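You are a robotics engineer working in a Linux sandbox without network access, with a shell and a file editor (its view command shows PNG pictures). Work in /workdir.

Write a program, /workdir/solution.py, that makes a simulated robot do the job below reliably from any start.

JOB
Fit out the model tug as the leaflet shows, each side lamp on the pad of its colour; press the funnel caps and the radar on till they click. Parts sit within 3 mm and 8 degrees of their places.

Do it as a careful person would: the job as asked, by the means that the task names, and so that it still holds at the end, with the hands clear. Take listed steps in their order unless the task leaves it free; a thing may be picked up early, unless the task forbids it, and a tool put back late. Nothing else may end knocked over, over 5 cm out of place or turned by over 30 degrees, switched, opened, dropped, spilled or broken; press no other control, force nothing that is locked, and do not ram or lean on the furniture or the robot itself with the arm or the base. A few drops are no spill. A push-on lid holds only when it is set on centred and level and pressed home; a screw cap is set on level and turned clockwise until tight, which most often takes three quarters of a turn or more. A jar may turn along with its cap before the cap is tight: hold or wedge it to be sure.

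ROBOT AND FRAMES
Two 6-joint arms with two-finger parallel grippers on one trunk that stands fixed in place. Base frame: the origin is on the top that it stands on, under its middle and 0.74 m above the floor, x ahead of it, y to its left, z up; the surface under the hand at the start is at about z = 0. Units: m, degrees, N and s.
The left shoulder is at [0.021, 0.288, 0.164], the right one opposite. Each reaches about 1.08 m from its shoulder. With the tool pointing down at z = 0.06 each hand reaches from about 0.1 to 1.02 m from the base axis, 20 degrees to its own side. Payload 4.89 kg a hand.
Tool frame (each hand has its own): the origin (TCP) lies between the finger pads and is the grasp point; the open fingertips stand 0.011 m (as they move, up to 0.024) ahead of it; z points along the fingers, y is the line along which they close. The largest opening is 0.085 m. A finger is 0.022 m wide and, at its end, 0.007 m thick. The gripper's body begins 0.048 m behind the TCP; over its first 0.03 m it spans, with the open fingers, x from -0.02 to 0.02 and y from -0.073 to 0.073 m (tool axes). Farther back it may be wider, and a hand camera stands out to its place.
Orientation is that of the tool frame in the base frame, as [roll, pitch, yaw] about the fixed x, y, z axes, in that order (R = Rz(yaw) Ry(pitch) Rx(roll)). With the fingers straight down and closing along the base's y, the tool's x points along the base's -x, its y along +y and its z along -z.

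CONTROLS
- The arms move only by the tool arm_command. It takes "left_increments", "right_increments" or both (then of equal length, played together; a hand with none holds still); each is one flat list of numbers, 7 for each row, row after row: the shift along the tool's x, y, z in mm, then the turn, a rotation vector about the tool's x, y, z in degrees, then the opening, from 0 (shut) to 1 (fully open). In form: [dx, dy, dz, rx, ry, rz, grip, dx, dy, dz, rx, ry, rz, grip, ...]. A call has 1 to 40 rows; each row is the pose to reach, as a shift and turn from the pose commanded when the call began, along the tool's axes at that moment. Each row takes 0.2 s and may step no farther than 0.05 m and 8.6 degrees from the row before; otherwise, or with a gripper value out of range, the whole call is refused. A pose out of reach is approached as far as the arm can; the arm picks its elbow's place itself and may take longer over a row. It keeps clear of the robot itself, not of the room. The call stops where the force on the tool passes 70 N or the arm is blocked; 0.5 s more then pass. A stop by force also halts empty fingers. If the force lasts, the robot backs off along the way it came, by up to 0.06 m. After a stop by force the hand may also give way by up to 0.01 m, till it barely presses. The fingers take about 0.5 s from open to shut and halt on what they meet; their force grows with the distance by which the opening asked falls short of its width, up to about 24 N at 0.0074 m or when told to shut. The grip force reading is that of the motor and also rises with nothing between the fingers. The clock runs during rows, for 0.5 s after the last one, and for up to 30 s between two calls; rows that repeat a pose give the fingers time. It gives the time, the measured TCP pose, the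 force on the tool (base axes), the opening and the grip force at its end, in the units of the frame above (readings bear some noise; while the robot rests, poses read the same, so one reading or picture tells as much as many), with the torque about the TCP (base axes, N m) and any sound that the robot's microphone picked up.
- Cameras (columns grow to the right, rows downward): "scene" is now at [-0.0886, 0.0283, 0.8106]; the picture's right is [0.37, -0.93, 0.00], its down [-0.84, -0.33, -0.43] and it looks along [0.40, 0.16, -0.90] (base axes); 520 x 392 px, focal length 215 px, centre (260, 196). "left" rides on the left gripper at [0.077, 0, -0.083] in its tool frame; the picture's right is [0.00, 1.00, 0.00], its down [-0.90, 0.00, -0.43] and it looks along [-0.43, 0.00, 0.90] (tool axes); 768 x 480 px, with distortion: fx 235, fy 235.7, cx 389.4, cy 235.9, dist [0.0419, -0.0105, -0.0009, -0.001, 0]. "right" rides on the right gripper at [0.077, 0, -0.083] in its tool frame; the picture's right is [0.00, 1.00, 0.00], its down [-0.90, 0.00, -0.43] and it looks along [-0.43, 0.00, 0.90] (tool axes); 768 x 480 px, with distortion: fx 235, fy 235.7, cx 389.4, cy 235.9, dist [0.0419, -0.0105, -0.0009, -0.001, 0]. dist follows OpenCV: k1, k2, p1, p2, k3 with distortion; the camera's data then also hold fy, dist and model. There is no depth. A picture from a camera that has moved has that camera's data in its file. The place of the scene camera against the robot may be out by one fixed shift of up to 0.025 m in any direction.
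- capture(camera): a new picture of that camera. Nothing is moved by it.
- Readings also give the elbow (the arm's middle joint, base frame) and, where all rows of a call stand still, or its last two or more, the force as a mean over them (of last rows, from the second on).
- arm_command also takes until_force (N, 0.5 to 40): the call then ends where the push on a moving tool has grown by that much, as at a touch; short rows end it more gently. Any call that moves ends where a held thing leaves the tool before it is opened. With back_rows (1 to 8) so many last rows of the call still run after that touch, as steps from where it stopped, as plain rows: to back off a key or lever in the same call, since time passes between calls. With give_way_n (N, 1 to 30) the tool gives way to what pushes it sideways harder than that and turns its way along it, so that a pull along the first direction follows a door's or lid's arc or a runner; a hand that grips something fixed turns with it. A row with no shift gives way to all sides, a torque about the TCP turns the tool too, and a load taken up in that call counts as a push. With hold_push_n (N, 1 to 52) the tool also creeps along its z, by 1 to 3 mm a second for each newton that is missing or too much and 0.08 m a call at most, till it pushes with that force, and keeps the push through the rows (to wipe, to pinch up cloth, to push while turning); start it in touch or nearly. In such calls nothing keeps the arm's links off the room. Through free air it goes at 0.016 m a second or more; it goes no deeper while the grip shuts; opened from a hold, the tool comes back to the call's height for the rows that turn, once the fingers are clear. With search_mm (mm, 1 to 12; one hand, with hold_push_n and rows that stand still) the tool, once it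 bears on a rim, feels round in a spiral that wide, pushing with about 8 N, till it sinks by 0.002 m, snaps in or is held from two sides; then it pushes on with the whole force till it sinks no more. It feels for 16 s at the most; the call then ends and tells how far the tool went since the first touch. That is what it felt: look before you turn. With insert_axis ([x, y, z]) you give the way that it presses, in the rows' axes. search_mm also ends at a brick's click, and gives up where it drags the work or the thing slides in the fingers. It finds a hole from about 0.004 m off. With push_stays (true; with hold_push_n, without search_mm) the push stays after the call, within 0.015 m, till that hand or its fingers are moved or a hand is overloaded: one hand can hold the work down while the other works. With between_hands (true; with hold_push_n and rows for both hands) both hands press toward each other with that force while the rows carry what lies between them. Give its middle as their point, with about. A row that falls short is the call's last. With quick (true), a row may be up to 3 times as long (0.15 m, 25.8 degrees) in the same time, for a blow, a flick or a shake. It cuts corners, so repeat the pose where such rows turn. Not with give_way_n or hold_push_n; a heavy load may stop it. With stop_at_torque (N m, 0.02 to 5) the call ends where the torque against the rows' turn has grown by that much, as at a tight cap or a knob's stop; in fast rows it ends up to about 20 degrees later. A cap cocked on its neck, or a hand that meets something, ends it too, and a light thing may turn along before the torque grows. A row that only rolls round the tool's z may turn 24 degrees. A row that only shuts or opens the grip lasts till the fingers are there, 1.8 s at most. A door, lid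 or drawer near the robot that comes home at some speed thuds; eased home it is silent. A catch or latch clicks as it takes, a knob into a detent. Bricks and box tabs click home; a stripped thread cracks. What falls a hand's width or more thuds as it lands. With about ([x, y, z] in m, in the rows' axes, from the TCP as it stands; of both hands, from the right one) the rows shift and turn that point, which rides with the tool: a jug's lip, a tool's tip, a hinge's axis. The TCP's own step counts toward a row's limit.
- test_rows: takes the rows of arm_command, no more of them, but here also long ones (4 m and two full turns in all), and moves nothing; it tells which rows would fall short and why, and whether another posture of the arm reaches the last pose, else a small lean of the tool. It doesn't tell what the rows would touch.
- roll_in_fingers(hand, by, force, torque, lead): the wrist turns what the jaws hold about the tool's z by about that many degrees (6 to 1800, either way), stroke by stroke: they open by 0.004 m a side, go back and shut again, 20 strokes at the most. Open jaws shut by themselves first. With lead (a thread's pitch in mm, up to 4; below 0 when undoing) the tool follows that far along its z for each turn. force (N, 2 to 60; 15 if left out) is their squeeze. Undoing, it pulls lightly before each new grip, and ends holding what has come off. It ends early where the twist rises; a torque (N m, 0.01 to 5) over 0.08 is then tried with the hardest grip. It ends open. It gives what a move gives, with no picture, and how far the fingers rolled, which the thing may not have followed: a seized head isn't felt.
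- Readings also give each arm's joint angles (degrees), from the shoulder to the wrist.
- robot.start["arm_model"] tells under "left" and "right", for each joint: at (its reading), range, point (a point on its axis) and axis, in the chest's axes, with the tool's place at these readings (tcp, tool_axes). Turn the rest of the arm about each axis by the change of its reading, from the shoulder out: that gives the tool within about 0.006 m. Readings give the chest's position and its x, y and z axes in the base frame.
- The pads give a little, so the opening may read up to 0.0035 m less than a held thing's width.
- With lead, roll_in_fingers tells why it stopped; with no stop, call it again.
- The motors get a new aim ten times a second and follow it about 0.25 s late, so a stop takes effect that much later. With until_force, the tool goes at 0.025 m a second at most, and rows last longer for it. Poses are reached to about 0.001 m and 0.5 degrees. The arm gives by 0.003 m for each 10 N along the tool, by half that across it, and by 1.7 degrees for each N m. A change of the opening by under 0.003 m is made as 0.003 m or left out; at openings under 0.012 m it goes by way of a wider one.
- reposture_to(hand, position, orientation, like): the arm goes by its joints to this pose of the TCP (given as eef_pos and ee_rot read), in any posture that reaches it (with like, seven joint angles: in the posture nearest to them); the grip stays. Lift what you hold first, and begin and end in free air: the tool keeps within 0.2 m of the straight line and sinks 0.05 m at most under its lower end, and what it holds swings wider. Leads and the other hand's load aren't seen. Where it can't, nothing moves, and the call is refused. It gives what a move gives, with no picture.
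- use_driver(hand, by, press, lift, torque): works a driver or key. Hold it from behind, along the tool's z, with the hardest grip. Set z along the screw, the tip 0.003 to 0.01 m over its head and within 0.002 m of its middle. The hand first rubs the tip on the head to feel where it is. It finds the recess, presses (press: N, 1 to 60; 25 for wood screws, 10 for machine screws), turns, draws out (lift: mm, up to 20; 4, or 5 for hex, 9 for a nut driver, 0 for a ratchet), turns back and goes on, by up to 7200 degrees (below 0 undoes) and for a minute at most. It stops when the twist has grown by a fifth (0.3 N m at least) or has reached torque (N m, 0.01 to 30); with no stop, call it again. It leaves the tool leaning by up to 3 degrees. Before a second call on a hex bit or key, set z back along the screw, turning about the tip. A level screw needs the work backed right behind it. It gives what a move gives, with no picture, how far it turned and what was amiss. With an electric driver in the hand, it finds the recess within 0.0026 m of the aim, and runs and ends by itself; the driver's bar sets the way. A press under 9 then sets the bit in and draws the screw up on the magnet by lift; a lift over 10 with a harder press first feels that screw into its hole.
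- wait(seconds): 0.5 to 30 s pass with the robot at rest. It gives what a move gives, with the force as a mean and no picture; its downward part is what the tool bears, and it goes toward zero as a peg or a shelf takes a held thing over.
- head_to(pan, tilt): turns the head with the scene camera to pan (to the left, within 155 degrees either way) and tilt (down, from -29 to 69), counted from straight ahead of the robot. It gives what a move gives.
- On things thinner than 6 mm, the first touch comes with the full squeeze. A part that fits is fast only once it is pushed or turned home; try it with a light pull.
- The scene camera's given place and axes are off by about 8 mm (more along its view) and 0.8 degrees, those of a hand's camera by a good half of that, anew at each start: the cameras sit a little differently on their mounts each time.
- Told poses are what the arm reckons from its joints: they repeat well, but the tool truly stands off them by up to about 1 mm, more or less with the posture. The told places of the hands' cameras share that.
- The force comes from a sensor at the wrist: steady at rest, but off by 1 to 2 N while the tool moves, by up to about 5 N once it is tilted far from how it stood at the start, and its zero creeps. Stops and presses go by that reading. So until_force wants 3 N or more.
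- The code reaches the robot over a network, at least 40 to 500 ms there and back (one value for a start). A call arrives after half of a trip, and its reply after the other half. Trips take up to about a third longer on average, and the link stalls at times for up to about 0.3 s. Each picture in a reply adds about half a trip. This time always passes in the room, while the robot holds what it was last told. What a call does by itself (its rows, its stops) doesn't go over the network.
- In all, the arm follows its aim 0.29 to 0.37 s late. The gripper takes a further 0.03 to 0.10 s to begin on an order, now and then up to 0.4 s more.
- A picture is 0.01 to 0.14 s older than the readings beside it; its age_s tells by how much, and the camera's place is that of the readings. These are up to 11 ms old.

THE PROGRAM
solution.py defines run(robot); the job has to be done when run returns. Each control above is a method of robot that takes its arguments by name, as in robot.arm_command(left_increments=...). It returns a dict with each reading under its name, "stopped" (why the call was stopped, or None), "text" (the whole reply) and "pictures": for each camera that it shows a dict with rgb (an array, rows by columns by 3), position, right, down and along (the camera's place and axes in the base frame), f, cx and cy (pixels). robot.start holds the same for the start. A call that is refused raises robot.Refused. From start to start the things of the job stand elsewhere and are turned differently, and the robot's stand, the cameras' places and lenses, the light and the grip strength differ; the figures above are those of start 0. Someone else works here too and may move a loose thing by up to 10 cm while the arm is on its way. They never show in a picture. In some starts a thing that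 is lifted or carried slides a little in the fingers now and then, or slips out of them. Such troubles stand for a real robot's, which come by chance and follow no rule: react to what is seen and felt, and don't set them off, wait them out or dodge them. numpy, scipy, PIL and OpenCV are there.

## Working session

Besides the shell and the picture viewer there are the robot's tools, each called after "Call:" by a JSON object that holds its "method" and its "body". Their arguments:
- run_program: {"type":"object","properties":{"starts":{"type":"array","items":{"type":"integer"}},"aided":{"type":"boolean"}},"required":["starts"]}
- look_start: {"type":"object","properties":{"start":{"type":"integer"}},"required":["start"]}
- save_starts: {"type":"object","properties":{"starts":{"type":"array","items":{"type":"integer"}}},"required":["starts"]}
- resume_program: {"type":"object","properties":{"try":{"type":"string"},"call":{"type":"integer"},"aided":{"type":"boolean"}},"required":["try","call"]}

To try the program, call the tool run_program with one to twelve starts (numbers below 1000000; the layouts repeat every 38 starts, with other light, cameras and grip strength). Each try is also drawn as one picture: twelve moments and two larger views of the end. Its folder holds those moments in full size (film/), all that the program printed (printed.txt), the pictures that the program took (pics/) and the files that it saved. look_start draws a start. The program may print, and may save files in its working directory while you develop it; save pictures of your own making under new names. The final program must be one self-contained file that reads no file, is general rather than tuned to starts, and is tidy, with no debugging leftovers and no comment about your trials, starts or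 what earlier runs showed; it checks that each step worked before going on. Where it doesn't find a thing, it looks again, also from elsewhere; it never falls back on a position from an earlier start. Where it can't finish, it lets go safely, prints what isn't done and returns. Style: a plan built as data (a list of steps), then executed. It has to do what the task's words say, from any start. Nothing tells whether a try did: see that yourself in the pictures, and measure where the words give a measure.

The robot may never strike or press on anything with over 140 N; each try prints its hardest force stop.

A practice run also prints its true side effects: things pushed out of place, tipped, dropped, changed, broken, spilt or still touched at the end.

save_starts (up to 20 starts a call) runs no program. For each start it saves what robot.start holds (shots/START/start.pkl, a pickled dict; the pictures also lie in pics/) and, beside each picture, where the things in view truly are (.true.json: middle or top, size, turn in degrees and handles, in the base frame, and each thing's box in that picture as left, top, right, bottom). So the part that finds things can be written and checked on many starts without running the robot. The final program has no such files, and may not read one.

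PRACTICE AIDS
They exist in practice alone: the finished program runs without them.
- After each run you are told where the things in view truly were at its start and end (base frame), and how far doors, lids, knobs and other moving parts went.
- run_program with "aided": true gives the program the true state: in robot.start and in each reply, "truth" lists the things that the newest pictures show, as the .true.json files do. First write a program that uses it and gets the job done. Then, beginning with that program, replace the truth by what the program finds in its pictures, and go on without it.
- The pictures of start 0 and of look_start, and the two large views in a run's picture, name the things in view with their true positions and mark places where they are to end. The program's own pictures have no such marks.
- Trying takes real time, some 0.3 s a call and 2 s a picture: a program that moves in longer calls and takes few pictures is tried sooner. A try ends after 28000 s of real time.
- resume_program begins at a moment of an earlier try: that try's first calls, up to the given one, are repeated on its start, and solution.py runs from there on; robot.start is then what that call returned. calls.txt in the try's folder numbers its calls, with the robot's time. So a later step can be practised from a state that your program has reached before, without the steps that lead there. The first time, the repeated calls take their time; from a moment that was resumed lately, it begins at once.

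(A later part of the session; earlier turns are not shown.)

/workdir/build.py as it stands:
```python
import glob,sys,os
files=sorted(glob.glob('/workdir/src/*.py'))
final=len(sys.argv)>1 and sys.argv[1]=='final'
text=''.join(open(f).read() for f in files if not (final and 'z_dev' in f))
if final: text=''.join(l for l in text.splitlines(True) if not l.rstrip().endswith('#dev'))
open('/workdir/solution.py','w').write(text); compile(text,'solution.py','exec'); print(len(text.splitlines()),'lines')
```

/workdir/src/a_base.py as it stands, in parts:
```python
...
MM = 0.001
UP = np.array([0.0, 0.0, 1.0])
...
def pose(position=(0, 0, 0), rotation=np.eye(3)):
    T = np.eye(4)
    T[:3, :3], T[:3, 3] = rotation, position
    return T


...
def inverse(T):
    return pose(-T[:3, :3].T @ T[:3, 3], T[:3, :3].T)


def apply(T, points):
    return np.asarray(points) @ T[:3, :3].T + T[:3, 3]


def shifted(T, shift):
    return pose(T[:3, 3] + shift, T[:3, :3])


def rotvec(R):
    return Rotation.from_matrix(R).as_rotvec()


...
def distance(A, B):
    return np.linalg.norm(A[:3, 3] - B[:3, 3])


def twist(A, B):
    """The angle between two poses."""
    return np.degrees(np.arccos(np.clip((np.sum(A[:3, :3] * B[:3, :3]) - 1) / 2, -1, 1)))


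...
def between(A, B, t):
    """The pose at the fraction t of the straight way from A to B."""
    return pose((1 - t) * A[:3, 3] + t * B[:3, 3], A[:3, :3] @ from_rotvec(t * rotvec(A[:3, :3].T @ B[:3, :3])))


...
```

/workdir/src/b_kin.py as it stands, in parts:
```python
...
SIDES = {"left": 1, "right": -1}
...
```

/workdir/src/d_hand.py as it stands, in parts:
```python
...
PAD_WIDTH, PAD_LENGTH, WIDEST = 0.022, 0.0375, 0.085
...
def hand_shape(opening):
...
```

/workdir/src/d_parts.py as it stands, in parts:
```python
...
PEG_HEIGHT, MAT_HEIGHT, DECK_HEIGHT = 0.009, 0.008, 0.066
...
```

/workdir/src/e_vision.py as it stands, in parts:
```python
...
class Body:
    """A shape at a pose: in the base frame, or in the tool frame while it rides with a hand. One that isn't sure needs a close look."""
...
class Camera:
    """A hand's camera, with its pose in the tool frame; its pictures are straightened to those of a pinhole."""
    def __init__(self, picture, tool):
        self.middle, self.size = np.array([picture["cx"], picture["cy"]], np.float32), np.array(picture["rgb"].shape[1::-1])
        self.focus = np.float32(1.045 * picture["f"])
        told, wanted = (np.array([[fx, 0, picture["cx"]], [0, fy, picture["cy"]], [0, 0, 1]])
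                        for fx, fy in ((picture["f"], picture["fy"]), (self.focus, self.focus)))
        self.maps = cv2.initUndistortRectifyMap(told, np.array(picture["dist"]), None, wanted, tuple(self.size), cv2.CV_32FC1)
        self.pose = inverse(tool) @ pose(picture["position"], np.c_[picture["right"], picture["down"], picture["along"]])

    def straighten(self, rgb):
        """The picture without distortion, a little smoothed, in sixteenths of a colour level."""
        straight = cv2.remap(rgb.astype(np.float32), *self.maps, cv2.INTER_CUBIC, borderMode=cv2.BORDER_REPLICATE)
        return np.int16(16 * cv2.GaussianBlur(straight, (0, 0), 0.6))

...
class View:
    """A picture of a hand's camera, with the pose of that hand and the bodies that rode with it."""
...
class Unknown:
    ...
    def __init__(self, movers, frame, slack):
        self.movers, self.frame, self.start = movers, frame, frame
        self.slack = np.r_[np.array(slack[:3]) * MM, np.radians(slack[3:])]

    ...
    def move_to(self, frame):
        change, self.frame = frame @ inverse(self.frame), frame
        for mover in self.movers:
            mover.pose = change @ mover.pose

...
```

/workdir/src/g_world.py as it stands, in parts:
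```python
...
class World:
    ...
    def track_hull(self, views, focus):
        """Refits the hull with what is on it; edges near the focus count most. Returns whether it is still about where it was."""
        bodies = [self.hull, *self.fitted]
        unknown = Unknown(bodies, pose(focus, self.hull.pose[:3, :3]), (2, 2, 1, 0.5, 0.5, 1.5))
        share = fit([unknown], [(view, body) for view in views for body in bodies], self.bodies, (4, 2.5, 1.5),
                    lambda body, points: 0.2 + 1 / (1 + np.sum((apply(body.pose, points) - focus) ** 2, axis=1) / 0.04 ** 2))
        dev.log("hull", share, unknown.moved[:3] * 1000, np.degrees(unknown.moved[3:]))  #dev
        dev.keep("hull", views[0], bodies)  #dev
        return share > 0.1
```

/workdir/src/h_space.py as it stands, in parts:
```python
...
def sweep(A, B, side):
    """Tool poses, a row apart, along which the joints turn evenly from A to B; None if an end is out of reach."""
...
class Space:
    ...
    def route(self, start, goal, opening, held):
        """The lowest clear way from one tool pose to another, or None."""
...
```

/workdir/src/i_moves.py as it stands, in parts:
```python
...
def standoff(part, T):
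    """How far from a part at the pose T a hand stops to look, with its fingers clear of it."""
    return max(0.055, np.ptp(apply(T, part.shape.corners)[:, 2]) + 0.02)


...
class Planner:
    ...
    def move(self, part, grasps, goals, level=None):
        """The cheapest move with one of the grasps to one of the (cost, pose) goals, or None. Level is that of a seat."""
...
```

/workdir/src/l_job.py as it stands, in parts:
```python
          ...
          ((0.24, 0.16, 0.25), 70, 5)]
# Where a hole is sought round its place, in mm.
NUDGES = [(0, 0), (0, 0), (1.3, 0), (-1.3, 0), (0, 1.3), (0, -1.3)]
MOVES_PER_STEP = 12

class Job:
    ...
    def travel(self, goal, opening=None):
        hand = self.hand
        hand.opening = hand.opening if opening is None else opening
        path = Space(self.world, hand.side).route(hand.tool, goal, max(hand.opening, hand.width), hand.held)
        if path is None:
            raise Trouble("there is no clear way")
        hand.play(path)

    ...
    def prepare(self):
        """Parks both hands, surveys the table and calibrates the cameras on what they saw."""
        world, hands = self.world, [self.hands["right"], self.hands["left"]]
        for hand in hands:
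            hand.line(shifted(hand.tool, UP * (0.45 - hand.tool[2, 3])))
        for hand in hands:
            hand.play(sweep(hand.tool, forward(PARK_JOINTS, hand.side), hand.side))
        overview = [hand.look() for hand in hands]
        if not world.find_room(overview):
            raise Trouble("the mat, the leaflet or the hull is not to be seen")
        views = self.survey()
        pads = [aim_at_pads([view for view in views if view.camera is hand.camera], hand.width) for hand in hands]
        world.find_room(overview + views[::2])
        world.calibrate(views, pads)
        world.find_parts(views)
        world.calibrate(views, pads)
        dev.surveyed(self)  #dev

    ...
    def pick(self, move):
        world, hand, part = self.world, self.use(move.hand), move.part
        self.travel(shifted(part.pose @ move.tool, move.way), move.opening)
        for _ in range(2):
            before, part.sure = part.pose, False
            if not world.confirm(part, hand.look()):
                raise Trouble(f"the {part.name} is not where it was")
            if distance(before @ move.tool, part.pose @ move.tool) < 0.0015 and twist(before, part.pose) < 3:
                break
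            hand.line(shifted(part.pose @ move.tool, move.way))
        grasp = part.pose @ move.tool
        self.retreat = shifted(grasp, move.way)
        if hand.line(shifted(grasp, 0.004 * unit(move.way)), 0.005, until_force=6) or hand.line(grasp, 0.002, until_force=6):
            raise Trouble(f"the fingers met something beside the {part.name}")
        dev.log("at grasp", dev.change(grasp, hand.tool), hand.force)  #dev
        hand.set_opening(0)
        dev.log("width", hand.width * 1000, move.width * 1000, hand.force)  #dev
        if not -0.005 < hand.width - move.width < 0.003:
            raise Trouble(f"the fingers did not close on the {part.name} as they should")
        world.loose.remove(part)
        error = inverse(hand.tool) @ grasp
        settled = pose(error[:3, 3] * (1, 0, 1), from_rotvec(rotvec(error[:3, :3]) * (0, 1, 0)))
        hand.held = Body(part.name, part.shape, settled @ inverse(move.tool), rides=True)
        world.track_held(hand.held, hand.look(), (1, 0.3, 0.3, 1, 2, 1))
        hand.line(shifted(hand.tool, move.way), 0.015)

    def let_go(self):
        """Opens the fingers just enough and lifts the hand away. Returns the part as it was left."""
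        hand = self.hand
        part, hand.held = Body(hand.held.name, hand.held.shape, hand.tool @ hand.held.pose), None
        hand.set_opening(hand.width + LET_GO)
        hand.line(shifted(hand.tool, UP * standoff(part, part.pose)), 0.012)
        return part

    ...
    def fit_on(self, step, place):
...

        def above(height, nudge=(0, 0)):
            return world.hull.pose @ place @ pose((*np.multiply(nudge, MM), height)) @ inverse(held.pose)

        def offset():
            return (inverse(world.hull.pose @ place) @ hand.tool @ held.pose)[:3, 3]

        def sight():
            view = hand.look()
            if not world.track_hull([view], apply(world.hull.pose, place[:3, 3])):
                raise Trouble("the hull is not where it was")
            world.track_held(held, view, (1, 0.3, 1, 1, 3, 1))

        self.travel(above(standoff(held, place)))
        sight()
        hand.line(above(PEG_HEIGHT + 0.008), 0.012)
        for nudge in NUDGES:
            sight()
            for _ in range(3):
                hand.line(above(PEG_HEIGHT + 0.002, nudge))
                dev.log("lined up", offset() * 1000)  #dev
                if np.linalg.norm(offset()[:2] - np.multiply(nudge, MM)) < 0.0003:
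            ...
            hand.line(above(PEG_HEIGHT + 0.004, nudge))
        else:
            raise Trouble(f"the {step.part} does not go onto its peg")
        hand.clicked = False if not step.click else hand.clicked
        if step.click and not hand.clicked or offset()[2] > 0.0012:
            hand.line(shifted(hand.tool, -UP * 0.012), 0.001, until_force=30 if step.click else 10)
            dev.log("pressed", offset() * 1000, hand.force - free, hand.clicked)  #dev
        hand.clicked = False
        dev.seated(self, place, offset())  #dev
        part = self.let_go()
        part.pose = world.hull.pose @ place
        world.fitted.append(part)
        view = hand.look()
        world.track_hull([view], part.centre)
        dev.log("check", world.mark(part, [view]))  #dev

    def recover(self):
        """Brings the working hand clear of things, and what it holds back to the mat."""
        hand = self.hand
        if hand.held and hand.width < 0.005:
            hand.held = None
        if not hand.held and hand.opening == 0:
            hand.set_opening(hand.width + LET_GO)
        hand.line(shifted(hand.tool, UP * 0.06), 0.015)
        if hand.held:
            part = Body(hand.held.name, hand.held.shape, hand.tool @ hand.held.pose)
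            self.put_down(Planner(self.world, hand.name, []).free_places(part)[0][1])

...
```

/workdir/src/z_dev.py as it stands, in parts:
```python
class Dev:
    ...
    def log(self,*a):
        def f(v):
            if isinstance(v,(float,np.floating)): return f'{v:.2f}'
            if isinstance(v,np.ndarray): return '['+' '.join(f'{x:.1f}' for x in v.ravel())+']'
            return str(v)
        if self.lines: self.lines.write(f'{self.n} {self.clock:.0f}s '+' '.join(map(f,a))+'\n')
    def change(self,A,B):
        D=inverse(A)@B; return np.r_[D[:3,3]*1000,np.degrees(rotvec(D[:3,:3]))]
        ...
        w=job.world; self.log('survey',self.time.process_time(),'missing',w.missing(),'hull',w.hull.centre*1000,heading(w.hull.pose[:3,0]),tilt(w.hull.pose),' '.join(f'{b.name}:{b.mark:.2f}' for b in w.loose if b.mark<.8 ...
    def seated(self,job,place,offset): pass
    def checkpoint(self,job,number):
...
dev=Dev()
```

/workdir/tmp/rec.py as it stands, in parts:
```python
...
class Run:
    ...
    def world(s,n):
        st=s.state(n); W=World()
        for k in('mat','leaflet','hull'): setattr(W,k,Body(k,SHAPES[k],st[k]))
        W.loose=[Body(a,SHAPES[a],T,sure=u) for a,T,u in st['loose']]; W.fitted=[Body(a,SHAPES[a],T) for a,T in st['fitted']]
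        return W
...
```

View /workdir/start0/pics/000_scene.png

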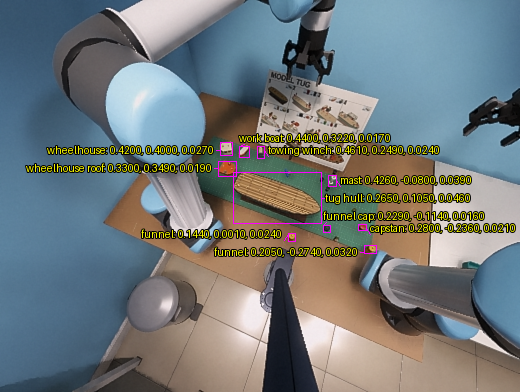

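```bash
cd /workdir && rm -f tmp/best.pkl tmp/radar.pkl && python3 - <<'E'
import re
def sub(f,a,b,n=1):
    s=open(f).read(); assert s.count(a)>=1,(f,a); open(f,'w').write(s.replace(a,b) if n==0 else s.replace(a,b,n))
sub('src/a_base.py','''def apply(T, points):''','''def rigid(T):
    """The pose with its axes made exactly square."""
    u, _, v = np.linalg.svd(T[:3, :3])
    return pose(T[:3, 3], u @ v)


def apply(T, points):''')
sub('src/e_vision.py','self.pose = inverse(tool) @ pose(picture["position"], np.c_[picture["right"], picture["down"], picture["along"]])',
 'self.pose = rigid(inverse(tool) @ pose(picture["position"], np.c_[picture["right"], picture["down"], picture["along"]]))')
sub('src/e_vision.py','mover.pose = change @ mover.pose','mover.pose = rigid(change @ mover.pose)')
sub('src/e_vision.py','self.movers, self.frame, self.start = movers, frame, frame','self.movers = movers\n        self.frame = self.start = rigid(frame)')
E
cat > src/k_hand.py <<'E'


# ---------------------------------------------------------------- driving a hand

class Trouble(Exception):
    """Something went otherwise than planned."""


class Hand:
    """One arm with its gripper and camera. Tool is its measured pose, aim the one last commanded."""

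    def __init__(self, robot, name):
        self.robot, self.name, self.side = robot, name, SIDES[name]
        self.opening, self.held, self.clicked = WIDEST, None, False
        self.note(robot.start)
        self.aim, self.camera = self.tool, Camera(robot.start["pictures"][name], self.tool)

    def note(self, reply):
        position, angles, force, self.width = (reply[f"{self.name}_{key}"] for key in ("eef_pos", "ee_rot", "contact_force", "grip_width"))
        self.tool, self.force = pose(position, Rotation.from_euler("xyz", angles, degrees=True).as_matrix()), np.array(force)
        self.clicked |= "click" in reply["text"]

    def play(self, path, **options):
        """Moves through the tool poses, a row each. Returns whether a touch ended the move."""
        for first in range(0, len(path), 20):
            poses = path[first:first + 20]
            rows = [[*D[:3, 3] / MM, *np.degrees(rotvec(D[:3, :3])), self.opening / WIDEST] for D in inverse(self.aim) @ poses]
            try:
                reply = self.robot.arm_command(**{f"{self.name}_increments": np.ravel(rows).tolist()}, **options)
            except self.robot.Refused as refusal:
                raise Trouble(f"a move was refused: {refusal}") from None
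            self.note(reply)
            stopped, miss = reply["stopped"], max(distance(self.tool, poses[-1]) / MM, 1.5 * twist(self.tool, poses[-1]))
            self.aim = self.tool if stopped or miss > 2 else rigid(poses[-1])
            if stopped and "as was asked" in stopped:
                return True
            if stopped and "hold_push_n" not in options or not options and miss > 6:
                raise Trouble(stopped or "the arm fell short")
        return False

    def line(self, goal, step=0.03, **options):
        """Moves straight to a tool pose. Returns whether a touch ended the move."""
        count = int(max(distance(self.aim, goal) / step, twist(self.aim, goal) / 6)) + 1
        return self.play([between(self.aim, goal, (k + 1) / count) for k in range(count)] + [goal] * (not options), **options)

    def shift(self, by, step=0.03, **options):
        return self.line(shifted(self.aim, by), step, **options)

    def set_opening(self, opening):
        self.opening = min(opening, WIDEST)
        self.play([self.aim] * 2)

    def look(self):
        picture = self.robot.capture(camera=self.name)["pictures"][self.name]
        riders = [Body("hand", hand_shape(round(self.width, 3)), np.eye(4), rides=True), *filter(None, [self.held])]
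        return View(self.camera.straighten(picture["rgb"]), self.camera, self.tool, riders)
E
python3 - <<'E'
def sub(f,a,b,n=1):
    s=open(f).read(); assert s.count(a)>=1,(f,a); open(f,'w').write(s.replace(a,b) if n==0 else s.replace(a,b,n))
f='/workdir/src/l_job.py'
sub(f,'route(hand.tool, goal','route(hand.aim, goal')
sub(f,'hand.line(shifted(hand.tool, UP * (0.45 - hand.tool[2, 3])))','hand.shift(UP * (0.45 - hand.tool[2, 3]))')
sub(f,'sweep(hand.tool, forward','sweep(hand.aim, forward')
sub(f,'        self.retreat = shifted(grasp, move.way)\n','')
sub(f,'hand.line(shifted(hand.tool, move.way), 0.015)','hand.shift(move.way, 0.015)')
sub(f,'hand.line(shifted(hand.tool, UP * standoff(part, part.pose)), 0.012)','hand.shift(UP * standoff(part, part.pose), 0.012)')
sub(f,'hand.line(shifted(hand.tool, UP * 0.06), 0.015)','hand.shift(UP * 0.06, 0.015)')
s=open(f).read()
a=s.index('        self.travel(above(standoff(held, place)))'); b=s.index('        dev.seated(')
s=s[:a]+'''        self.travel(shifted(above(0), UP * standoff(held, place)))
        sight()
        hand.line(above(PEG_HEIGHT + 0.008), 0.012)
        axis = world.hull.pose[:3, 2]
        for attempt in range(4):
            sight()
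            hand.line(above(PEG_HEIGHT + 0.003))
            dev.log("lined up", offset() * 1000, dev.change(hand.aim, hand.tool))  #dev
            if np.linalg.norm(offset()[:2]) > 0.0004:
                hand.shift(-(world.hull.pose @ place)[:3, :2] @ offset()[:2] * 0.8 - 0.001 * axis)
                dev.log("lined up", offset() * 1000, dev.change(hand.aim, hand.tool))  #dev
            free, hand.clicked = hand.force, False
            touched = hand.shift(-axis * (offset()[2] + 0.004), 0.001, until_force=8)
            dev.log("lowered", touched, offset() * 1000, hand.force - free, hand.clicked)  #dev
            if offset()[2] > 0.005 and attempt:
                hand.play([hand.aim] * 2, hold_push_n=10, search_mm=3, insert_axis=list(-axis @ hand.aim[:3, :3]))
                dev.log("searched", offset() * 1000, hand.force - free, hand.clicked, dev.text())  #dev
            if offset()[2] < 0.005:
                break
            hand.shift(axis * (PEG_HEIGHT + 0.004 - offset()[2]))
        else:
            raise Trouble(f"the {step.part} does not go onto its peg")
        for force in (20, 32) if step.click else (14,) * int(offset()[2] > 0.0012):
            if not hand.clicked:
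                hand.shift(-axis * 0.016, 0.001, until_force=force)
                dev.log("pressed", force, offset() * 1000, hand.force - free, hand.clicked)  #dev
'''+s[b:]
s=s.replace('''        def above(height, nudge=(0, 0)):
            return world.hull.pose @ place @ pose((*np.multiply(nudge, MM), height)) @ inverse(held.pose)''','''        def above(height):
            return world.hull.pose @ place @ pose(UP * height) @ inverse(held.pose)''')
s=s.replace('''# Where a hole is sought round its place, in mm.
NUDGES = [(0, 0), (0, 0), (1.3, 0), (-1.3, 0), (0, 1.3), (0, -1.3)]
''','').replace('MOVES_PER_STEP = 12','MOVES_PER_STEP = 6')
open(f,'w').write(s)
sub('/workdir/src/g_world.py','return share > 0.1','return share > 0.05')
sub('/workdir/src/z_dev.py','    def seated(','''    def text(self): return [l for l in self.calls[-1][2]['text'].split('\\n') if not l.startswith(('left_','right_','chest','head','clock'))]
    def seated(''')
E
python3 build.py
```

```text
1671 lines
```

Call:
{"method": "run_program", "body": {"starts": [53,0,42,44]}}

```text
start 53: the program crashed; ended at 313 s after 170 calls; force stops 0; side effects: bollard is still touched; bollard is still touched; picture: runs/013_start53/film.png
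truly, at the start (base frame, m): tug hull middle [0.199, 0.119, 0.046], turned -69.0 degrees; deckhouse middle [0.437, 0.383, 0.027], turned 1.0 degrees; wheelhouse middle [0.419, 0.207, 0.027], turned 68.0 degrees; funnel middle [0.161, -0.128, 0.011], turned 90.0 degrees; funnel middle [0.295, -0.279, 0.032], turned 88.0 degrees; wheelhouse roof middle [0.33, 0.349, 0.019], turned -90.0 degrees; mast middle [0.451, 0.103, 0.039], turned 97.0 degrees; searchlight middle [0.217, -0.226, 0.021], turned 176.0 degrees; red side lamp middle [0.47, -0.213, 0.018], turned -39.0 degrees; green side lamp middle [0.392, -0.121, 0.018], turned -2.0 degrees; towing winch middle [0.409, 0.473, 0.024], turned 30.0 degrees; work boat middle [0.409, 0.289, 0.017], turned 149.0 degrees; capstan middle [0.276, -0.11, 0.021], turned 12.0 degrees; bollard middle [0.407, 0.125, 0.018], turned 108.0 degrees; bollard middle [0.367, -0.052, 0.018], turned 161.0 degrees; bollard middle [0.362, -0.181, 0.018], turned -179.0 degrees
truly, at the end (base frame, m): tug hull middle [0.172, 0.115, 0.043], turned -80.0 degrees; deckhouse middle [0.437, 0.383, 0.027], turned 1.0 degrees; wheelhouse middle [0.419, 0.207, 0.027], turned 68.0 degrees; funnel middle [0.161, -0.128, 0.011], turned 90.0 degrees; funnel middle [0.295, -0.279, 0.032], turned 88.0 degrees; wheelhouse roof middle [0.33, 0.349, 0.019], turned -90.0 degrees; mast middle [0.451, 0.103, 0.039], turned 97.0 degrees; searchlight middle [0.217, -0.226, 0.021], turned 176.0 degrees; towing winch middle [0.409, 0.473, 0.024], turned 30.0 degrees; work boat middle [0.147, 0.225, 0.08], turned 100.0 degrees; capstan middle [0.191, -0.023, 0.085], turned -2.0 degrees; bollard middle [0.16, 0.003, 0.079], turned 139.0 degrees; bollard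 middle [0.212, 0.013, 0.086], turned 169.0 degrees; bollard middle [0.161, 0.264, 0.083], turned -95.0 degrees; bollard middle [0.118, 0.256, 0.078], turned -167.0 degrees; funnel cap middle [0.351, -0.282, 0.016], turned 71.0 degrees
room 0.14 0.35 0.29
room 0.22 0.42 0.27
winch: stopped in row 20 (left hand): the arm was blocked (upper arm on something outside); the commanded pose is now the measured one
winch: stopped in row 4 (left hand): the arm was blocked (upper arm on something outside); the commanded pose is now the measured one
winch: stopped in row 3 (left hand): the arm was blocked (upper arm on something outside); the commanded pose is now the measured one
winch: stopped in row 3 (left hand): the arm was blocked (upper arm on something outside); the commanded pose is now the measured one
winch: stopped in row 3 (left hand): the arm was blocked (upper arm on something outside); the commanded pose is now the measured one
winch: stopped in row 7 (left hand): the arm was blocked (upper arm on something outside); the commanded pose is now the measured one
Not done: winch, deckhouse, funnel, funnel, wheelhouse, funnel cap, funnel cap, roof, searchlight, green lamp, red lamp, mast, radar
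Traceback (most recent call last):
  File "solution.py", line 1616, in run
    job.use(None)
    ~~~~~~~^^^^^^
  File "solution.py", line 1380, in use
    self.travel(forward(PARK_JOINTS, self.hand.side), WIDEST)
    ~~~~~~~~~~~^^^^^^^^^^^^^^^^^^^^^^^^^^^^^^^^^^^^^^^^^^^^^^
  File "solution.py", line 1375, in travel
    hand.play(path)
    ~~~~~~~~~^^^^^^
  File "solution.py", line 1332, in play
    raise Trouble(stopped or "the arm fell short")
<run_path>.Trouble: stopped in row 3 (left hand): the arm was blocked (upper arm on something outside); the commanded pose is now the measured one

start 0: the program crashed; ended at 570 s after 293 calls; force stops 0; side effects: none; picture: runs/013_start0/film.png
truly, at the start (base frame, m): tug hull middle [0.265, 0.105, 0.046], turned -90.0 degrees; wheelhouse middle [0.42, 0.4, 0.027], turned 121.0 degrees; funnel middle [0.144, 0.001, 0.024], turned 57.0 degrees; funnel middle [0.205, -0.274, 0.032], turned 25.0 degrees; wheelhouse roof middle [0.33, 0.349, 0.019], turned -90.0 degrees; mast middle [0.426, -0.08, 0.039], turned 93.0 degrees; red side lamp middle [0.34, 0.041, 0.018], turned 175.0 degrees; green side lamp middle [0.339, -0.195, 0.018], turned 112.0 degrees; towing winch middle [0.461, 0.249, 0.024], turned -68.0 degrees; work boat middle [0.44, 0.322, 0.017], turned 76.0 degrees; capstan middle [0.28, -0.236, 0.021], turned -153.0 degrees; bollard middle [0.492, 0.117, 0.007], turned -71.0 degrees; bollard middle [0.487, -0.085, 0.01], turned 88.0 degrees; bollard middle [0.426, -0.042, 0.018], turned -16.0 degrees; bollard middle [0.391, -0.075, 0.018], turned -32.0 degrees; funnel cap middle [0.229, -0.114, 0.016], turned 134.0 degrees
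truly, at the end (base frame, m): tug hull middle [0.265, 0.105, 0.046], turned -90.0 degrees; deckhouse middle [0.171, 0.502, 0.023], turned -87.0 degrees; wheelhouse middle [0.42, 0.4, 0.027], turned 121.0 degrees; funnel middle [0.205, -0.274, 0.032], turned 25.0 degrees; wheelhouse roof middle [0.33, 0.349, 0.019], turned -90.0 degrees; towing winch middle [0.265, 0.171, 0.09], turned -89.0 degrees; work boat middle [0.265, 0.217, 0.083], turned 90.0 degrees; bollard middle [0.243, 0.253, 0.084], turned 26.0 degrees; funnel cap middle [0.344, -0.276, 0.016], turned 116.0 degrees
room 0.16 0.21 0.27
room 0.17 0.29 0.24
capstan: the capstan is not where it was
deckhouse: stopped in row 6 (left hand): the held thing left the tool; the commanded pose is now the measured one
deckhouse: the arm fell short
Traceback (most recent call last):
  File "solution.py", line 1599, in carry_out
    if self.advance(step):
       ~~~~~~~~~~~~^^^^^^
  File "solution.py", line 1589, in advance
    self.pick(move)
    ~~~~~~~~~^^^^^^
  File "solution.py", line 1471, in pick
    self.travel(shifted(part.pose @ move.tool, move.way), move.opening)
    ~~~~~~~~~~~^^^^^^^^^^^^^^^^^^^^^^^^^^^^^^^^^^^^^^^^^^^^^^^^^^^^^^^^
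  File "solution.py", line 1375, in travel
    hand.play(path)
    ~~~~~~~~~^^^^^^
  File "solution.py", line 1332, in play
    raise Trouble(stopped or "the arm fell short")
<run_path>.Trouble: the arm fell short

During handling of the above exception, another exception occurred:

Traceback (most recent call last):
  File "solution.py", line 1613, in run
    if not job.carry_out(step):
           ~~~~~~~~~~~~~^^^^^^
  File "solution.py", line 1603, in carry_out
    self.recover()
    ~~~~~~~~~~~~^^
  File "solution.py", line 1571, in recover
    hand.shift(UP * 0.06, 0.015)
    ~~~~~~~~~~^^^^^^^^^^^^^^^^^^
  File "solution.py", line 1341, in shift
    return self.line(shifted(self.aim, by), step, **options)
           ~~~~~~~~~^^^^^^^^^^^^^^^^^^^^^^^^^^^^^^^^^^^^^^^^
  File "solution.py", line 1338, in line
    return self.play([between(self.aim, goal, (k + 1) / count) for k in range(count)] + [goal] * (not options), **options)
           ~~~~~~~~~^^^^^^^^^^^^^^^^^^^^^^^^^^^^^^^^^^^^^^^^^^^^^^^^^^^^^^^^^^^^^^^^^^^^^^^^^^^^^^^^^^^^^^^^^^^^^^^^^^^^^^
  File "solution.py", line 1332, in play
    raise Trouble(stopped or "the arm fell short")
<run_path>.Trouble: the arm fell short

start 42: the program ran to its end; ended at 1167 s after 640 calls; force stops 0; side effects: none; picture: runs/013_start42/film.png
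truly, at the start (base frame, m): tug hull middle [0.265, 0.055, 0.046], turned -90.0 degrees; deckhouse middle [0.189, 0.318, 0.026], turned 10.0 degrees; wheelhouse middle [0.444, 0.238, 0.027], turned 127.0 degrees; funnel middle [0.127, -0.018, 0.024], turned 17.0 degrees; funnel middle [0.476, -0.365, 0.011], turned 4.0 degrees; wheelhouse roof middle [0.453, 0.45, 0.018], turned 135.0 degrees; mast middle [0.404, 0.099, 0.039], turned -128.0 degrees; searchlight middle [0.382, -0.343, 0.013], turned -13.0 degrees; red side lamp middle [0.342, -0.133, 0.018], turned 47.0 degrees; green side lamp middle [0.329, -0.238, 0.018], turned -12.0 degrees; towing winch middle [0.222, 0.401, 0.024], turned 68.0 degrees; work boat middle [0.354, 0.191, 0.017], turned 161.0 degrees; capstan middle [0.33, -0.349, 0.01], turned -144.0 degrees; bollard middle [0.362, -0.08, 0.018], turned 69.0 degrees; bollard middle [0.448, -0.035, 0.018], turned 56.0 degrees; bollard middle [0.486, -0.296, 0.007], turned 72.0 degrees
truly, at the end (base frame, m): tug hull middle [0.265, 0.055, 0.046], turned -90.0 degrees; deckhouse middle [0.265, 0.033, 0.093], turned -90.0 degrees; wheelhouse middle [0.265, 0.003, 0.121], turned -90.0 degrees; funnel middle [0.279, 0.071, 0.126], turned -54.0 degrees; funnel middle [0.249, 0.071, 0.126], turned -160.0 degrees; wheelhouse roof middle [0.453, 0.451, 0.018], turned 135.0 degrees; mast middle [0.404, 0.099, 0.039], turned -128.0 degrees; searchlight middle [0.382, -0.343, 0.013], turned -13.0 degrees; towing winch middle [0.265, 0.121, 0.09], turned -91.0 degrees; work boat middle [0.265, 0.167, 0.083], turned -90.0 degrees; capstan middle [0.265, -0.085, 0.087], turned -36.0 degrees; bollard middle [0.243, 0.203, 0.084], turned 96.0 degrees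; bollard middle [0.292, -0.053, 0.084], turned 66.0 degrees; bollard middle [0.238, -0.053, 0.084], turned 37.0 degrees; bollard middle [0.287, 0.203, 0.084], turned 111.0 degrees; funnel cap middle [0.279, 0.071, 0.15], turned -151.0 degrees
room 0.18 0.2 0.27
room 0.19 0.32 0.24
funnel cap: the arm fell short
Not done: funnel cap, roof, searchlight, green lamp, red lamp, mast, radar

start 44: the program crashed; ended at 517 s after 297 calls; force stops 0; side effects: none; picture: runs/013_start44/film.png
truly, at the start (base frame, m): tug hull middle [0.209, 0.042, 0.044], turned 123.0 degrees; deckhouse middle [0.21, 0.322, 0.027], turned -163.0 degrees; wheelhouse middle [0.225, 0.458, 0.024], turned 177.0 degrees; funnel middle [0.227, -0.177, 0.032], turned -90.0 degrees; funnel middle [0.196, -0.233, 0.032], turned -145.0 degrees; wheelhouse roof middle [0.417, 0.205, 0.019], turned -179.0 degrees; mast middle [0.387, 0.128, 0.039], turned -103.0 degrees; red side lamp middle [0.484, 0.033, 0.01], turned -58.0 degrees; green side lamp middle [0.447, -0.304, 0.018], turned -157.0 degrees; towing winch middle [0.348, 0.424, 0.024], turned 4.0 degrees; work boat middle [0.453, 0.34, 0.017], turned -114.0 degrees; capstan middle [0.388, -0.325, 0.021], turned 163.0 degrees; bollard middle [0.306, -0.199, 0.018], turned -169.0 degrees; bollard middle [0.492, -0.139, 0.007], turned -89.0 degrees; bollard middle [0.38, -0.192, 0.018], turned -174.0 degrees; bollard middle [0.458, 0.134, 0.018], turned 176.0 degrees
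truly, at the end (base frame, m): tug hull middle [0.209, 0.042, 0.044], turned 123.0 degrees; deckhouse middle [0.195, 0.061, 0.091], turned 123.0 degrees; wheelhouse middle [0.225, 0.458, 0.024], turned 177.0 degrees; wheelhouse roof middle [0.417, 0.205, 0.019], turned -179.0 degrees; mast middle [0.387, 0.128, 0.039], turned -103.0 degrees; searchlight middle [0.175, -0.313, 0.007], turned 176.0 degrees; red side lamp middle [0.484, 0.033, 0.01], turned -58.0 degrees; capstan middle [0.131, 0.16, 0.082], turned -144.0 degrees; bollard middle [0.171, 0.148, 0.081], turned 21.0 degrees; funnel cap middle [0.295, -0.344, 0.012], turned 45.0 degrees; funnel cap middle [0.287, -0.237, 0.016], turned -90.0 degrees; radar middle [0.354, -0.26, 0.016], turned -86.0 degrees; tug project board middle [0.335, 0.055, 0.004], turned -90.0 degrees
room 0.26 0.37 0.31
room 0.25 0.37 0.28
bollard: the fingers did not close on the bollard as they should
wheelhouse: the arm fell short
Traceback (most recent call last):
  File "solution.py", line 1599, in carry_out
    if self.advance(step):
       ~~~~~~~~~~~~^^^^^^
  File "solution.py", line 1586, in advance
    self.inspect(move.part if move else parts[0])
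    ~~~~~~~~~~~~^^^^^^^^^^^^^^^^^^^^^^^^^^^^^^^^^
  File "solution.py", line 1447, in inspect
    views = self.views_of(part.centre, 3, part)
  File "solution.py", line 1440, in views_of
    self.travel(view.tool, WIDEST)
    ~~~~~~~~~~~^^^^^^^^^^^^^^^^^^^
  File "solution.py", line 1375, in travel
    hand.play(path)
    ~~~~~~~~~^^^^^^
  File "solution.py", line 1332, in play
    raise Trouble(stopped or "the arm fell short")
<run_path>.Trouble: the arm fell short

During handling of the above exception, another exception occurred:

Traceback (most recent call last):
  File "solution.py", line 1613, in run
    if not job.carry_out(step):
           ~~~~~~~~~~~~~^^^^^^
  File "solution.py", line 1603, in carry_out
    self.recover()
    ~~~~~~~~~~~~^^
  File "solution.py", line 1571, in recover
    hand.shift(UP * 0.06, 0.015)
    ~~~~~~~~~~^^^^^^^^^^^^^^^^^^
  File "solution.py", line 1341, in shift
    return self.line(shifted(self.aim, by), step, **options)
           ~~~~~~~~~^^^^^^^^^^^^^^^^^^^^^^^^^^^^^^^^^^^^^^^^
  File "solution.py", line 1338, in line
    return self.play([between(self.aim, goal, (k + 1) / count) for k in range(count)] + [goal] * (not options), **options)
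           ~~~~~~~~~^^^^^^^^^^^^^^^^^^^^^^^^^^^^^^^^^^^^^^^^^^^^^^^^^^^^^^^^^^^^^^^^^^^^^^^^^^^^^^^^^^^^^^^^^^^^^^^^^^^^^^
  File "solution.py", line 1332, in play
    raise Trouble(stopped or "the arm fell short")
<run_path>.Trouble: the arm fell short
```

```bash
cd /workdir && cat runs/013_start53/log.txt | cut -c1-260 | tail -n +1 | head -150
```

```text
45 77s survey 25.11 missing [] hull [199.1 118.9 45.3] -68.65 6.30 work boat:0.56
45 77s STEP 0 bollard cpu 25.11 MB 247
45 77s move Step(part='bollard', seat=(-148, 22, 66), click=False) final right at [ 362. -181.   18.] w16 tilt0 lean0>6 sure=True
47 103s confirm 1.31 [0.2 0.1 -0.0 -0.0 -0.0 0.2]
49 107s at grasp [-0.1 -0.2 -0.2 -0.0 0.2 0.1] [0.3 0.0 0.3]
50 109s width 15.60 15.80 [-0.1 0.0 0.8]
51 109s held 0.23 [-0.1 -0.1 -0.0] [0.4 1.1 -0.0]
54 115s hull 0.26 [-0.2 0.3 0.2] [-0.1 0.3 -0.1]
54 115s held 0.21 [0.1 -0.0 -0.3] [0.3 0.0 -0.0]
56 118s hull 0.22 [0.1 0.1 0.2] [-0.1 0.0 0.0]
56 118s held 0.14 [0.0 0.0 -0.0] [0.0 0.4 0.0]
57 119s lined up [-0.4 0.5 12.3] [0.3 0.5 -0.3 -0.0 0.2 -0.0]
58 120s lined up [-0.3 -0.4 12.1] [0.5 0.0 -1.1 -0.0 0.2 -0.0]
59 124s lowered True [0.2 -0.2 0.4] [-0.1 0.7 0.5] False
62 128s hull 0.26 [0.1 0.1 0.0] [0.0 0.0 0.0]
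62 128s check 0.70
62 128s STEP 1 bollard cpu 25.63 MB 247
62 128s move Step(part='bollard', seat=(-148, -22, 66), click=False) final right at [403. -89.  18.] w16 tilt0 lean12>9 sure=True
64 132s confirm 1.36 [0.1 -0.2 -0.0 -0.0 -0.0 0.1]
66 137s at grasp [0.3 0.0 1.7 -0.3 -0.0 0.1] [-0.3 0.8 0.9]
67 138s width 15.60 15.80 [-0.3 0.4 1.2]
68 138s held 0.14 [-0.4 -0.1 -0.1] [-0.0 0.8 0.0]
71 144s hull 0.23 [-0.3 -0.4 -0.1] [0.0 -0.0 0.0]
71 144s held 0.12 [0.4 -0.0 -0.2] [0.0 -0.3 0.0]
73 146s hull 0.17 [-0.1 0.1 0.1] [0.2 -0.0 -0.0]
73 146s held 0.17 [0.1 0.1 -0.2] [0.3 0.3 -0.1]
74 148s lined up [-0.5 0.5 11.8] [0.5 0.6 0.1 0.1 -0.3 0.2]
75 149s lined up [0.1 -0.9 10.9] [0.5 -0.3 0.0 0.1 -0.3 0.2]
76 153s lowered True [-0.1 0.1 0.6] [0.4 -0.1 0.7] False
79 156s hull 0.20 [-0.1 -0.0 0.2] [-0.2 -0.0 -0.0]
79 156s check 0.77
79 156s STEP 2 bollard cpu 26.30 MB 247
79 156s move Step(part='bollard', seat=(108, 27, 66), click=False) final right at [367. -52.  18.] w16 tilt0 lean0>6 sure=True
81 161s confirm 1.30 [0.3 -0.3 -0.0 0.0 0.0 -0.1]
83 166s at grasp [0.6 -0.4 0.2 -0.2 -0.2 0.0] [-0.1 0.1 0.4]
84 167s width 15.60 15.80 [0.2 -0.1 1.1]
85 167s held 0.20 [0.1 -0.1 -0.0] [0.6 0.9 -0.0]
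88 171s hull 0.29 [0.3 0.5 0.2] [-0.1 -0.0 0.1]
88 171s held 0.28 [0.2 -0.1 -0.5] [0.4 0.5 -0.0]
90 173s hull 0.27 [-0.2 -0.1 0.1] [-0.0 -0.0 -0.1]
90 173s held 0.19 [0.1 -0.0 -0.2] [0.1 -0.1 -0.0]
91 175s lined up [0.2 -0.4 12.8] [0.1 -0.6 -0.8 -0.4 -0.1 0.1]
92 179s lowered False [2.0 -0.6 -1.5] [3.4 0.1 6.7] False
95 183s hull 0.29 [0.0 0.2 0.2] [0.1 -0.1 -0.0]
95 183s check 0.79
95 183s STEP 3 bollard cpu 26.83 MB 247
95 183s move Step(part='bollard', seat=(108, -27, 66), click=False) final right at [407. 125.  18.] w16 tilt0 lean0>6 sure=True
97 186s confirm 1.36 [-0.1 -0.2 -0.0 -0.0 0.0 -0.2]
99 190s at grasp [-0.1 -0.3 0.7 0.1 0.1 -0.2] [-0.3 0.2 0.2]
100 192s width 15.60 15.80 [-0.1 -0.1 0.0]
101 192s held 0.24 [-0.6 -0.0 -0.1] [-0.1 0.7 0.0]
104 196s hull 0.25 [0.2 -0.2 -0.1] [-0.1 0.0 0.1]
104 196s held 0.16 [0.1 0.0 -0.4] [0.1 0.0 -0.0]
106 198s hull 0.22 [0.1 -0.1 0.3] [-0.2 -0.0 -0.1]
106 198s held 0.15 [0.2 0.0 -0.3] [0.1 -0.2 -0.0]
107 200s lined up [0.3 0.2 12.1] [-0.5 0.1 -0.1 0.1 0.2 -0.0]
108 204s lowered True [0.2 0.2 0.5] [0.1 0.3 0.2] False
111 207s hull 0.25 [-0.1 0.0 0.4] [-0.3 -0.1 0.0]
111 207s check 0.95
111 207s STEP 4 capstan cpu 27.37 MB 247
111 207s move Step(part='capstan', seat=(140, 0, 66), click=False) final right at [ 276. -110.   20.] w22 tilt0 lean0>6 sure=True
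113 210s confirm 1.36 [0.1 -0.1 0.0 0.0 0.0 -0.4]
115 215s at grasp [0.3 -0.1 0.1 -0.0 -0.0 -0.2] [0.2 -0.1 0.8]
116 216s width 21.60 22.00 [-0.2 0.1 0.8]
117 216s held 0.25 [-0.2 -0.0 -0.1] [0.1 0.5 -0.0]
120 220s hull 0.27 [-0.1 0.0 0.2] [0.1 0.0 -0.0]
120 220s held 0.25 [0.2 -0.0 -0.3] [0.1 0.0 -0.0]
122 222s hull 0.25 [0.2 -0.2 -0.1] [-0.2 0.0 -0.0]
122 222s held 0.21 [0.1 -0.0 -0.1] [-0.2 0.0 -0.0]
123 224s lined up [-0.8 0.7 11.7] [1.0 -0.1 0.3 -0.1 0.1 -0.1]
124 225s lined up [0.6 -0.1 10.7] [0.3 0.2 0.3 -0.2 -0.0 -0.1]
125 229s lowered False [0.9 -2.0 -1.3] [1.8 -0.8 5.7] False
128 232s hull 0.27 [-0.3 -0.2 0.0] [0.4 -0.1 -0.0]
128 232s check 1.26
128 232s STEP 5 work boat cpu 27.98 MB 247
128 232s move Step(part='work boat', seat=(-112, 0, 66), click=False) final right at [409. 289.  17.] w24 tilt0 lean0>6 sure=False
134 242s inspect work boat 0.86 [-0.8 -0.1 1.1 -1.5 1.9 -0.2] 2.39
134 242s move Step(part='work boat', seat=(-112, 0, 66), click=False) final right at [409. 289.  18.] w24 tilt2 lean2>6 sure=True
136 247s confirm 0.82 [0.6 0.6 -1.1 1.5 -1.9 -0.1]
138 252s at grasp [-0.4 -0.9 1.7 -0.2 -0.0 0.1] [-0.2 0.3 0.4]
139 253s width 24.10 24.00 [-0.2 0.1 0.6]
140 253s held 0.24 [-0.2 -0.0 0.1] [0.6 -0.3 -0.1]
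143 258s hull 0.22 [0.1 -0.0 -0.3] [0.1 0.0 0.1]
143 258s held 0.21 [-0.0 0.0 0.1] [-0.1 0.4 -0.0]
145 260s hull 0.21 [-0.2 -0.1 0.1] [-0.1 0.0 0.0]
145 260s held 0.19 [-0.0 -0.0 0.1] [0.0 -0.5 0.2]
146 262s lined up [0.1 0.8 11.7] [-0.8 -0.1 0.3 0.0 0.0 0.2]
147 263s lined up [0.1 0.5 10.6] [-1.1 -0.2 0.4 0.0 0.0 0.2]
148 267s lowered True [0.0 -0.2 -0.4] [-0.3 0.5 0.7] False
151 270s hull 0.23 [-0.2 -0.1 -0.2] [0.1 -0.0 -0.0]
151 270s check 1.03
151 270s STEP 6 winch cpu 28.93 MB 247
151 270s move Step(part='winch', seat=(-66, 0, 66), click=False) final left at [409. 473.  24.] w42 tilt1 lean1>6 sure=False
158 291s REPLY stopped in row 20 (left hand): the arm was blocked (upper arm on something outside); the commanded pose is now the measured one ["left joints allow a turn about the tool's z of: [90.0, -250.0]", 'the left upper arm leant on something, up to 78 N
159 293s move Step(part='winch', seat=(-66, 0, 66), click=False) final left at [409. 473.  24.] w42 tilt1 lean1>6 sure=False
160 295s REPLY stopped in row 4 (left hand): the arm was blocked (upper arm on something outside); the commanded pose is now the measured one ["left joints allow a turn about the tool's z of: [100.0, -250.0]", 'the left upper arm leant on something, up to 84 N
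161 297s move Step(part='winch', seat=(-66, 0, 66), click=False) final left at [409. 473.  24.] w42 tilt1 lean1>6 sure=False
162 298s REPLY stopped in row 3 (left hand): the arm was blocked (upper arm on something outside); the commanded pose is now the measured one ["left joints allow a turn about the tool's z of: [100.0, -240.0]", 'the left upper arm leant on something, up to 56 N
163 300s move Step(part='winch', seat=(-66, 0, 66), click=False) final left at [409. 473.  24.] w42 tilt1 lean1>6 sure=False
164 301s REPLY stopped in row 3 (left hand): the arm was blocked (upper arm on something outside); the commanded pose is now the measured one ["left joints allow a turn about the tool's z of: [100.0, -240.0]", 'the left upper arm leant on something, up to 84 N
165 303s move Step(part='winch', seat=(-66, 0, 66), click=False) final left at [409. 473.  24.] w42 tilt1 lean1>6 sure=False
166 305s REPLY stopped in row 3 (left hand): the arm was blocked (upper arm on something outside); the commanded pose is now the measured one ["left joints allow a turn about the tool's z of: [110.0, -240.0]", 'the left upper arm leant on something, up to 72 N
167 306s move Step(part='winch', seat=(-66, 0, 66), click=False) final left at [409. 473.  24.] w42 tilt1 lean1>6 sure=False
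168 308s REPLY stopped in row 7 (left hand): the arm was blocked (upper arm on something outside); the commanded pose is now the measured one ["left joints allow a turn about the tool's z of: [110.0, -230.0]", 'the left upper arm leant on something, up to 77 N
170 313s REPLY stopped in row 3 (left hand): the arm was blocked (upper arm on something outside); the commanded pose is now the measured one ["left joints allow a turn about the tool's z of: [120.0, -230.0]", 'the left upper arm leant on something, up to 78 N
```

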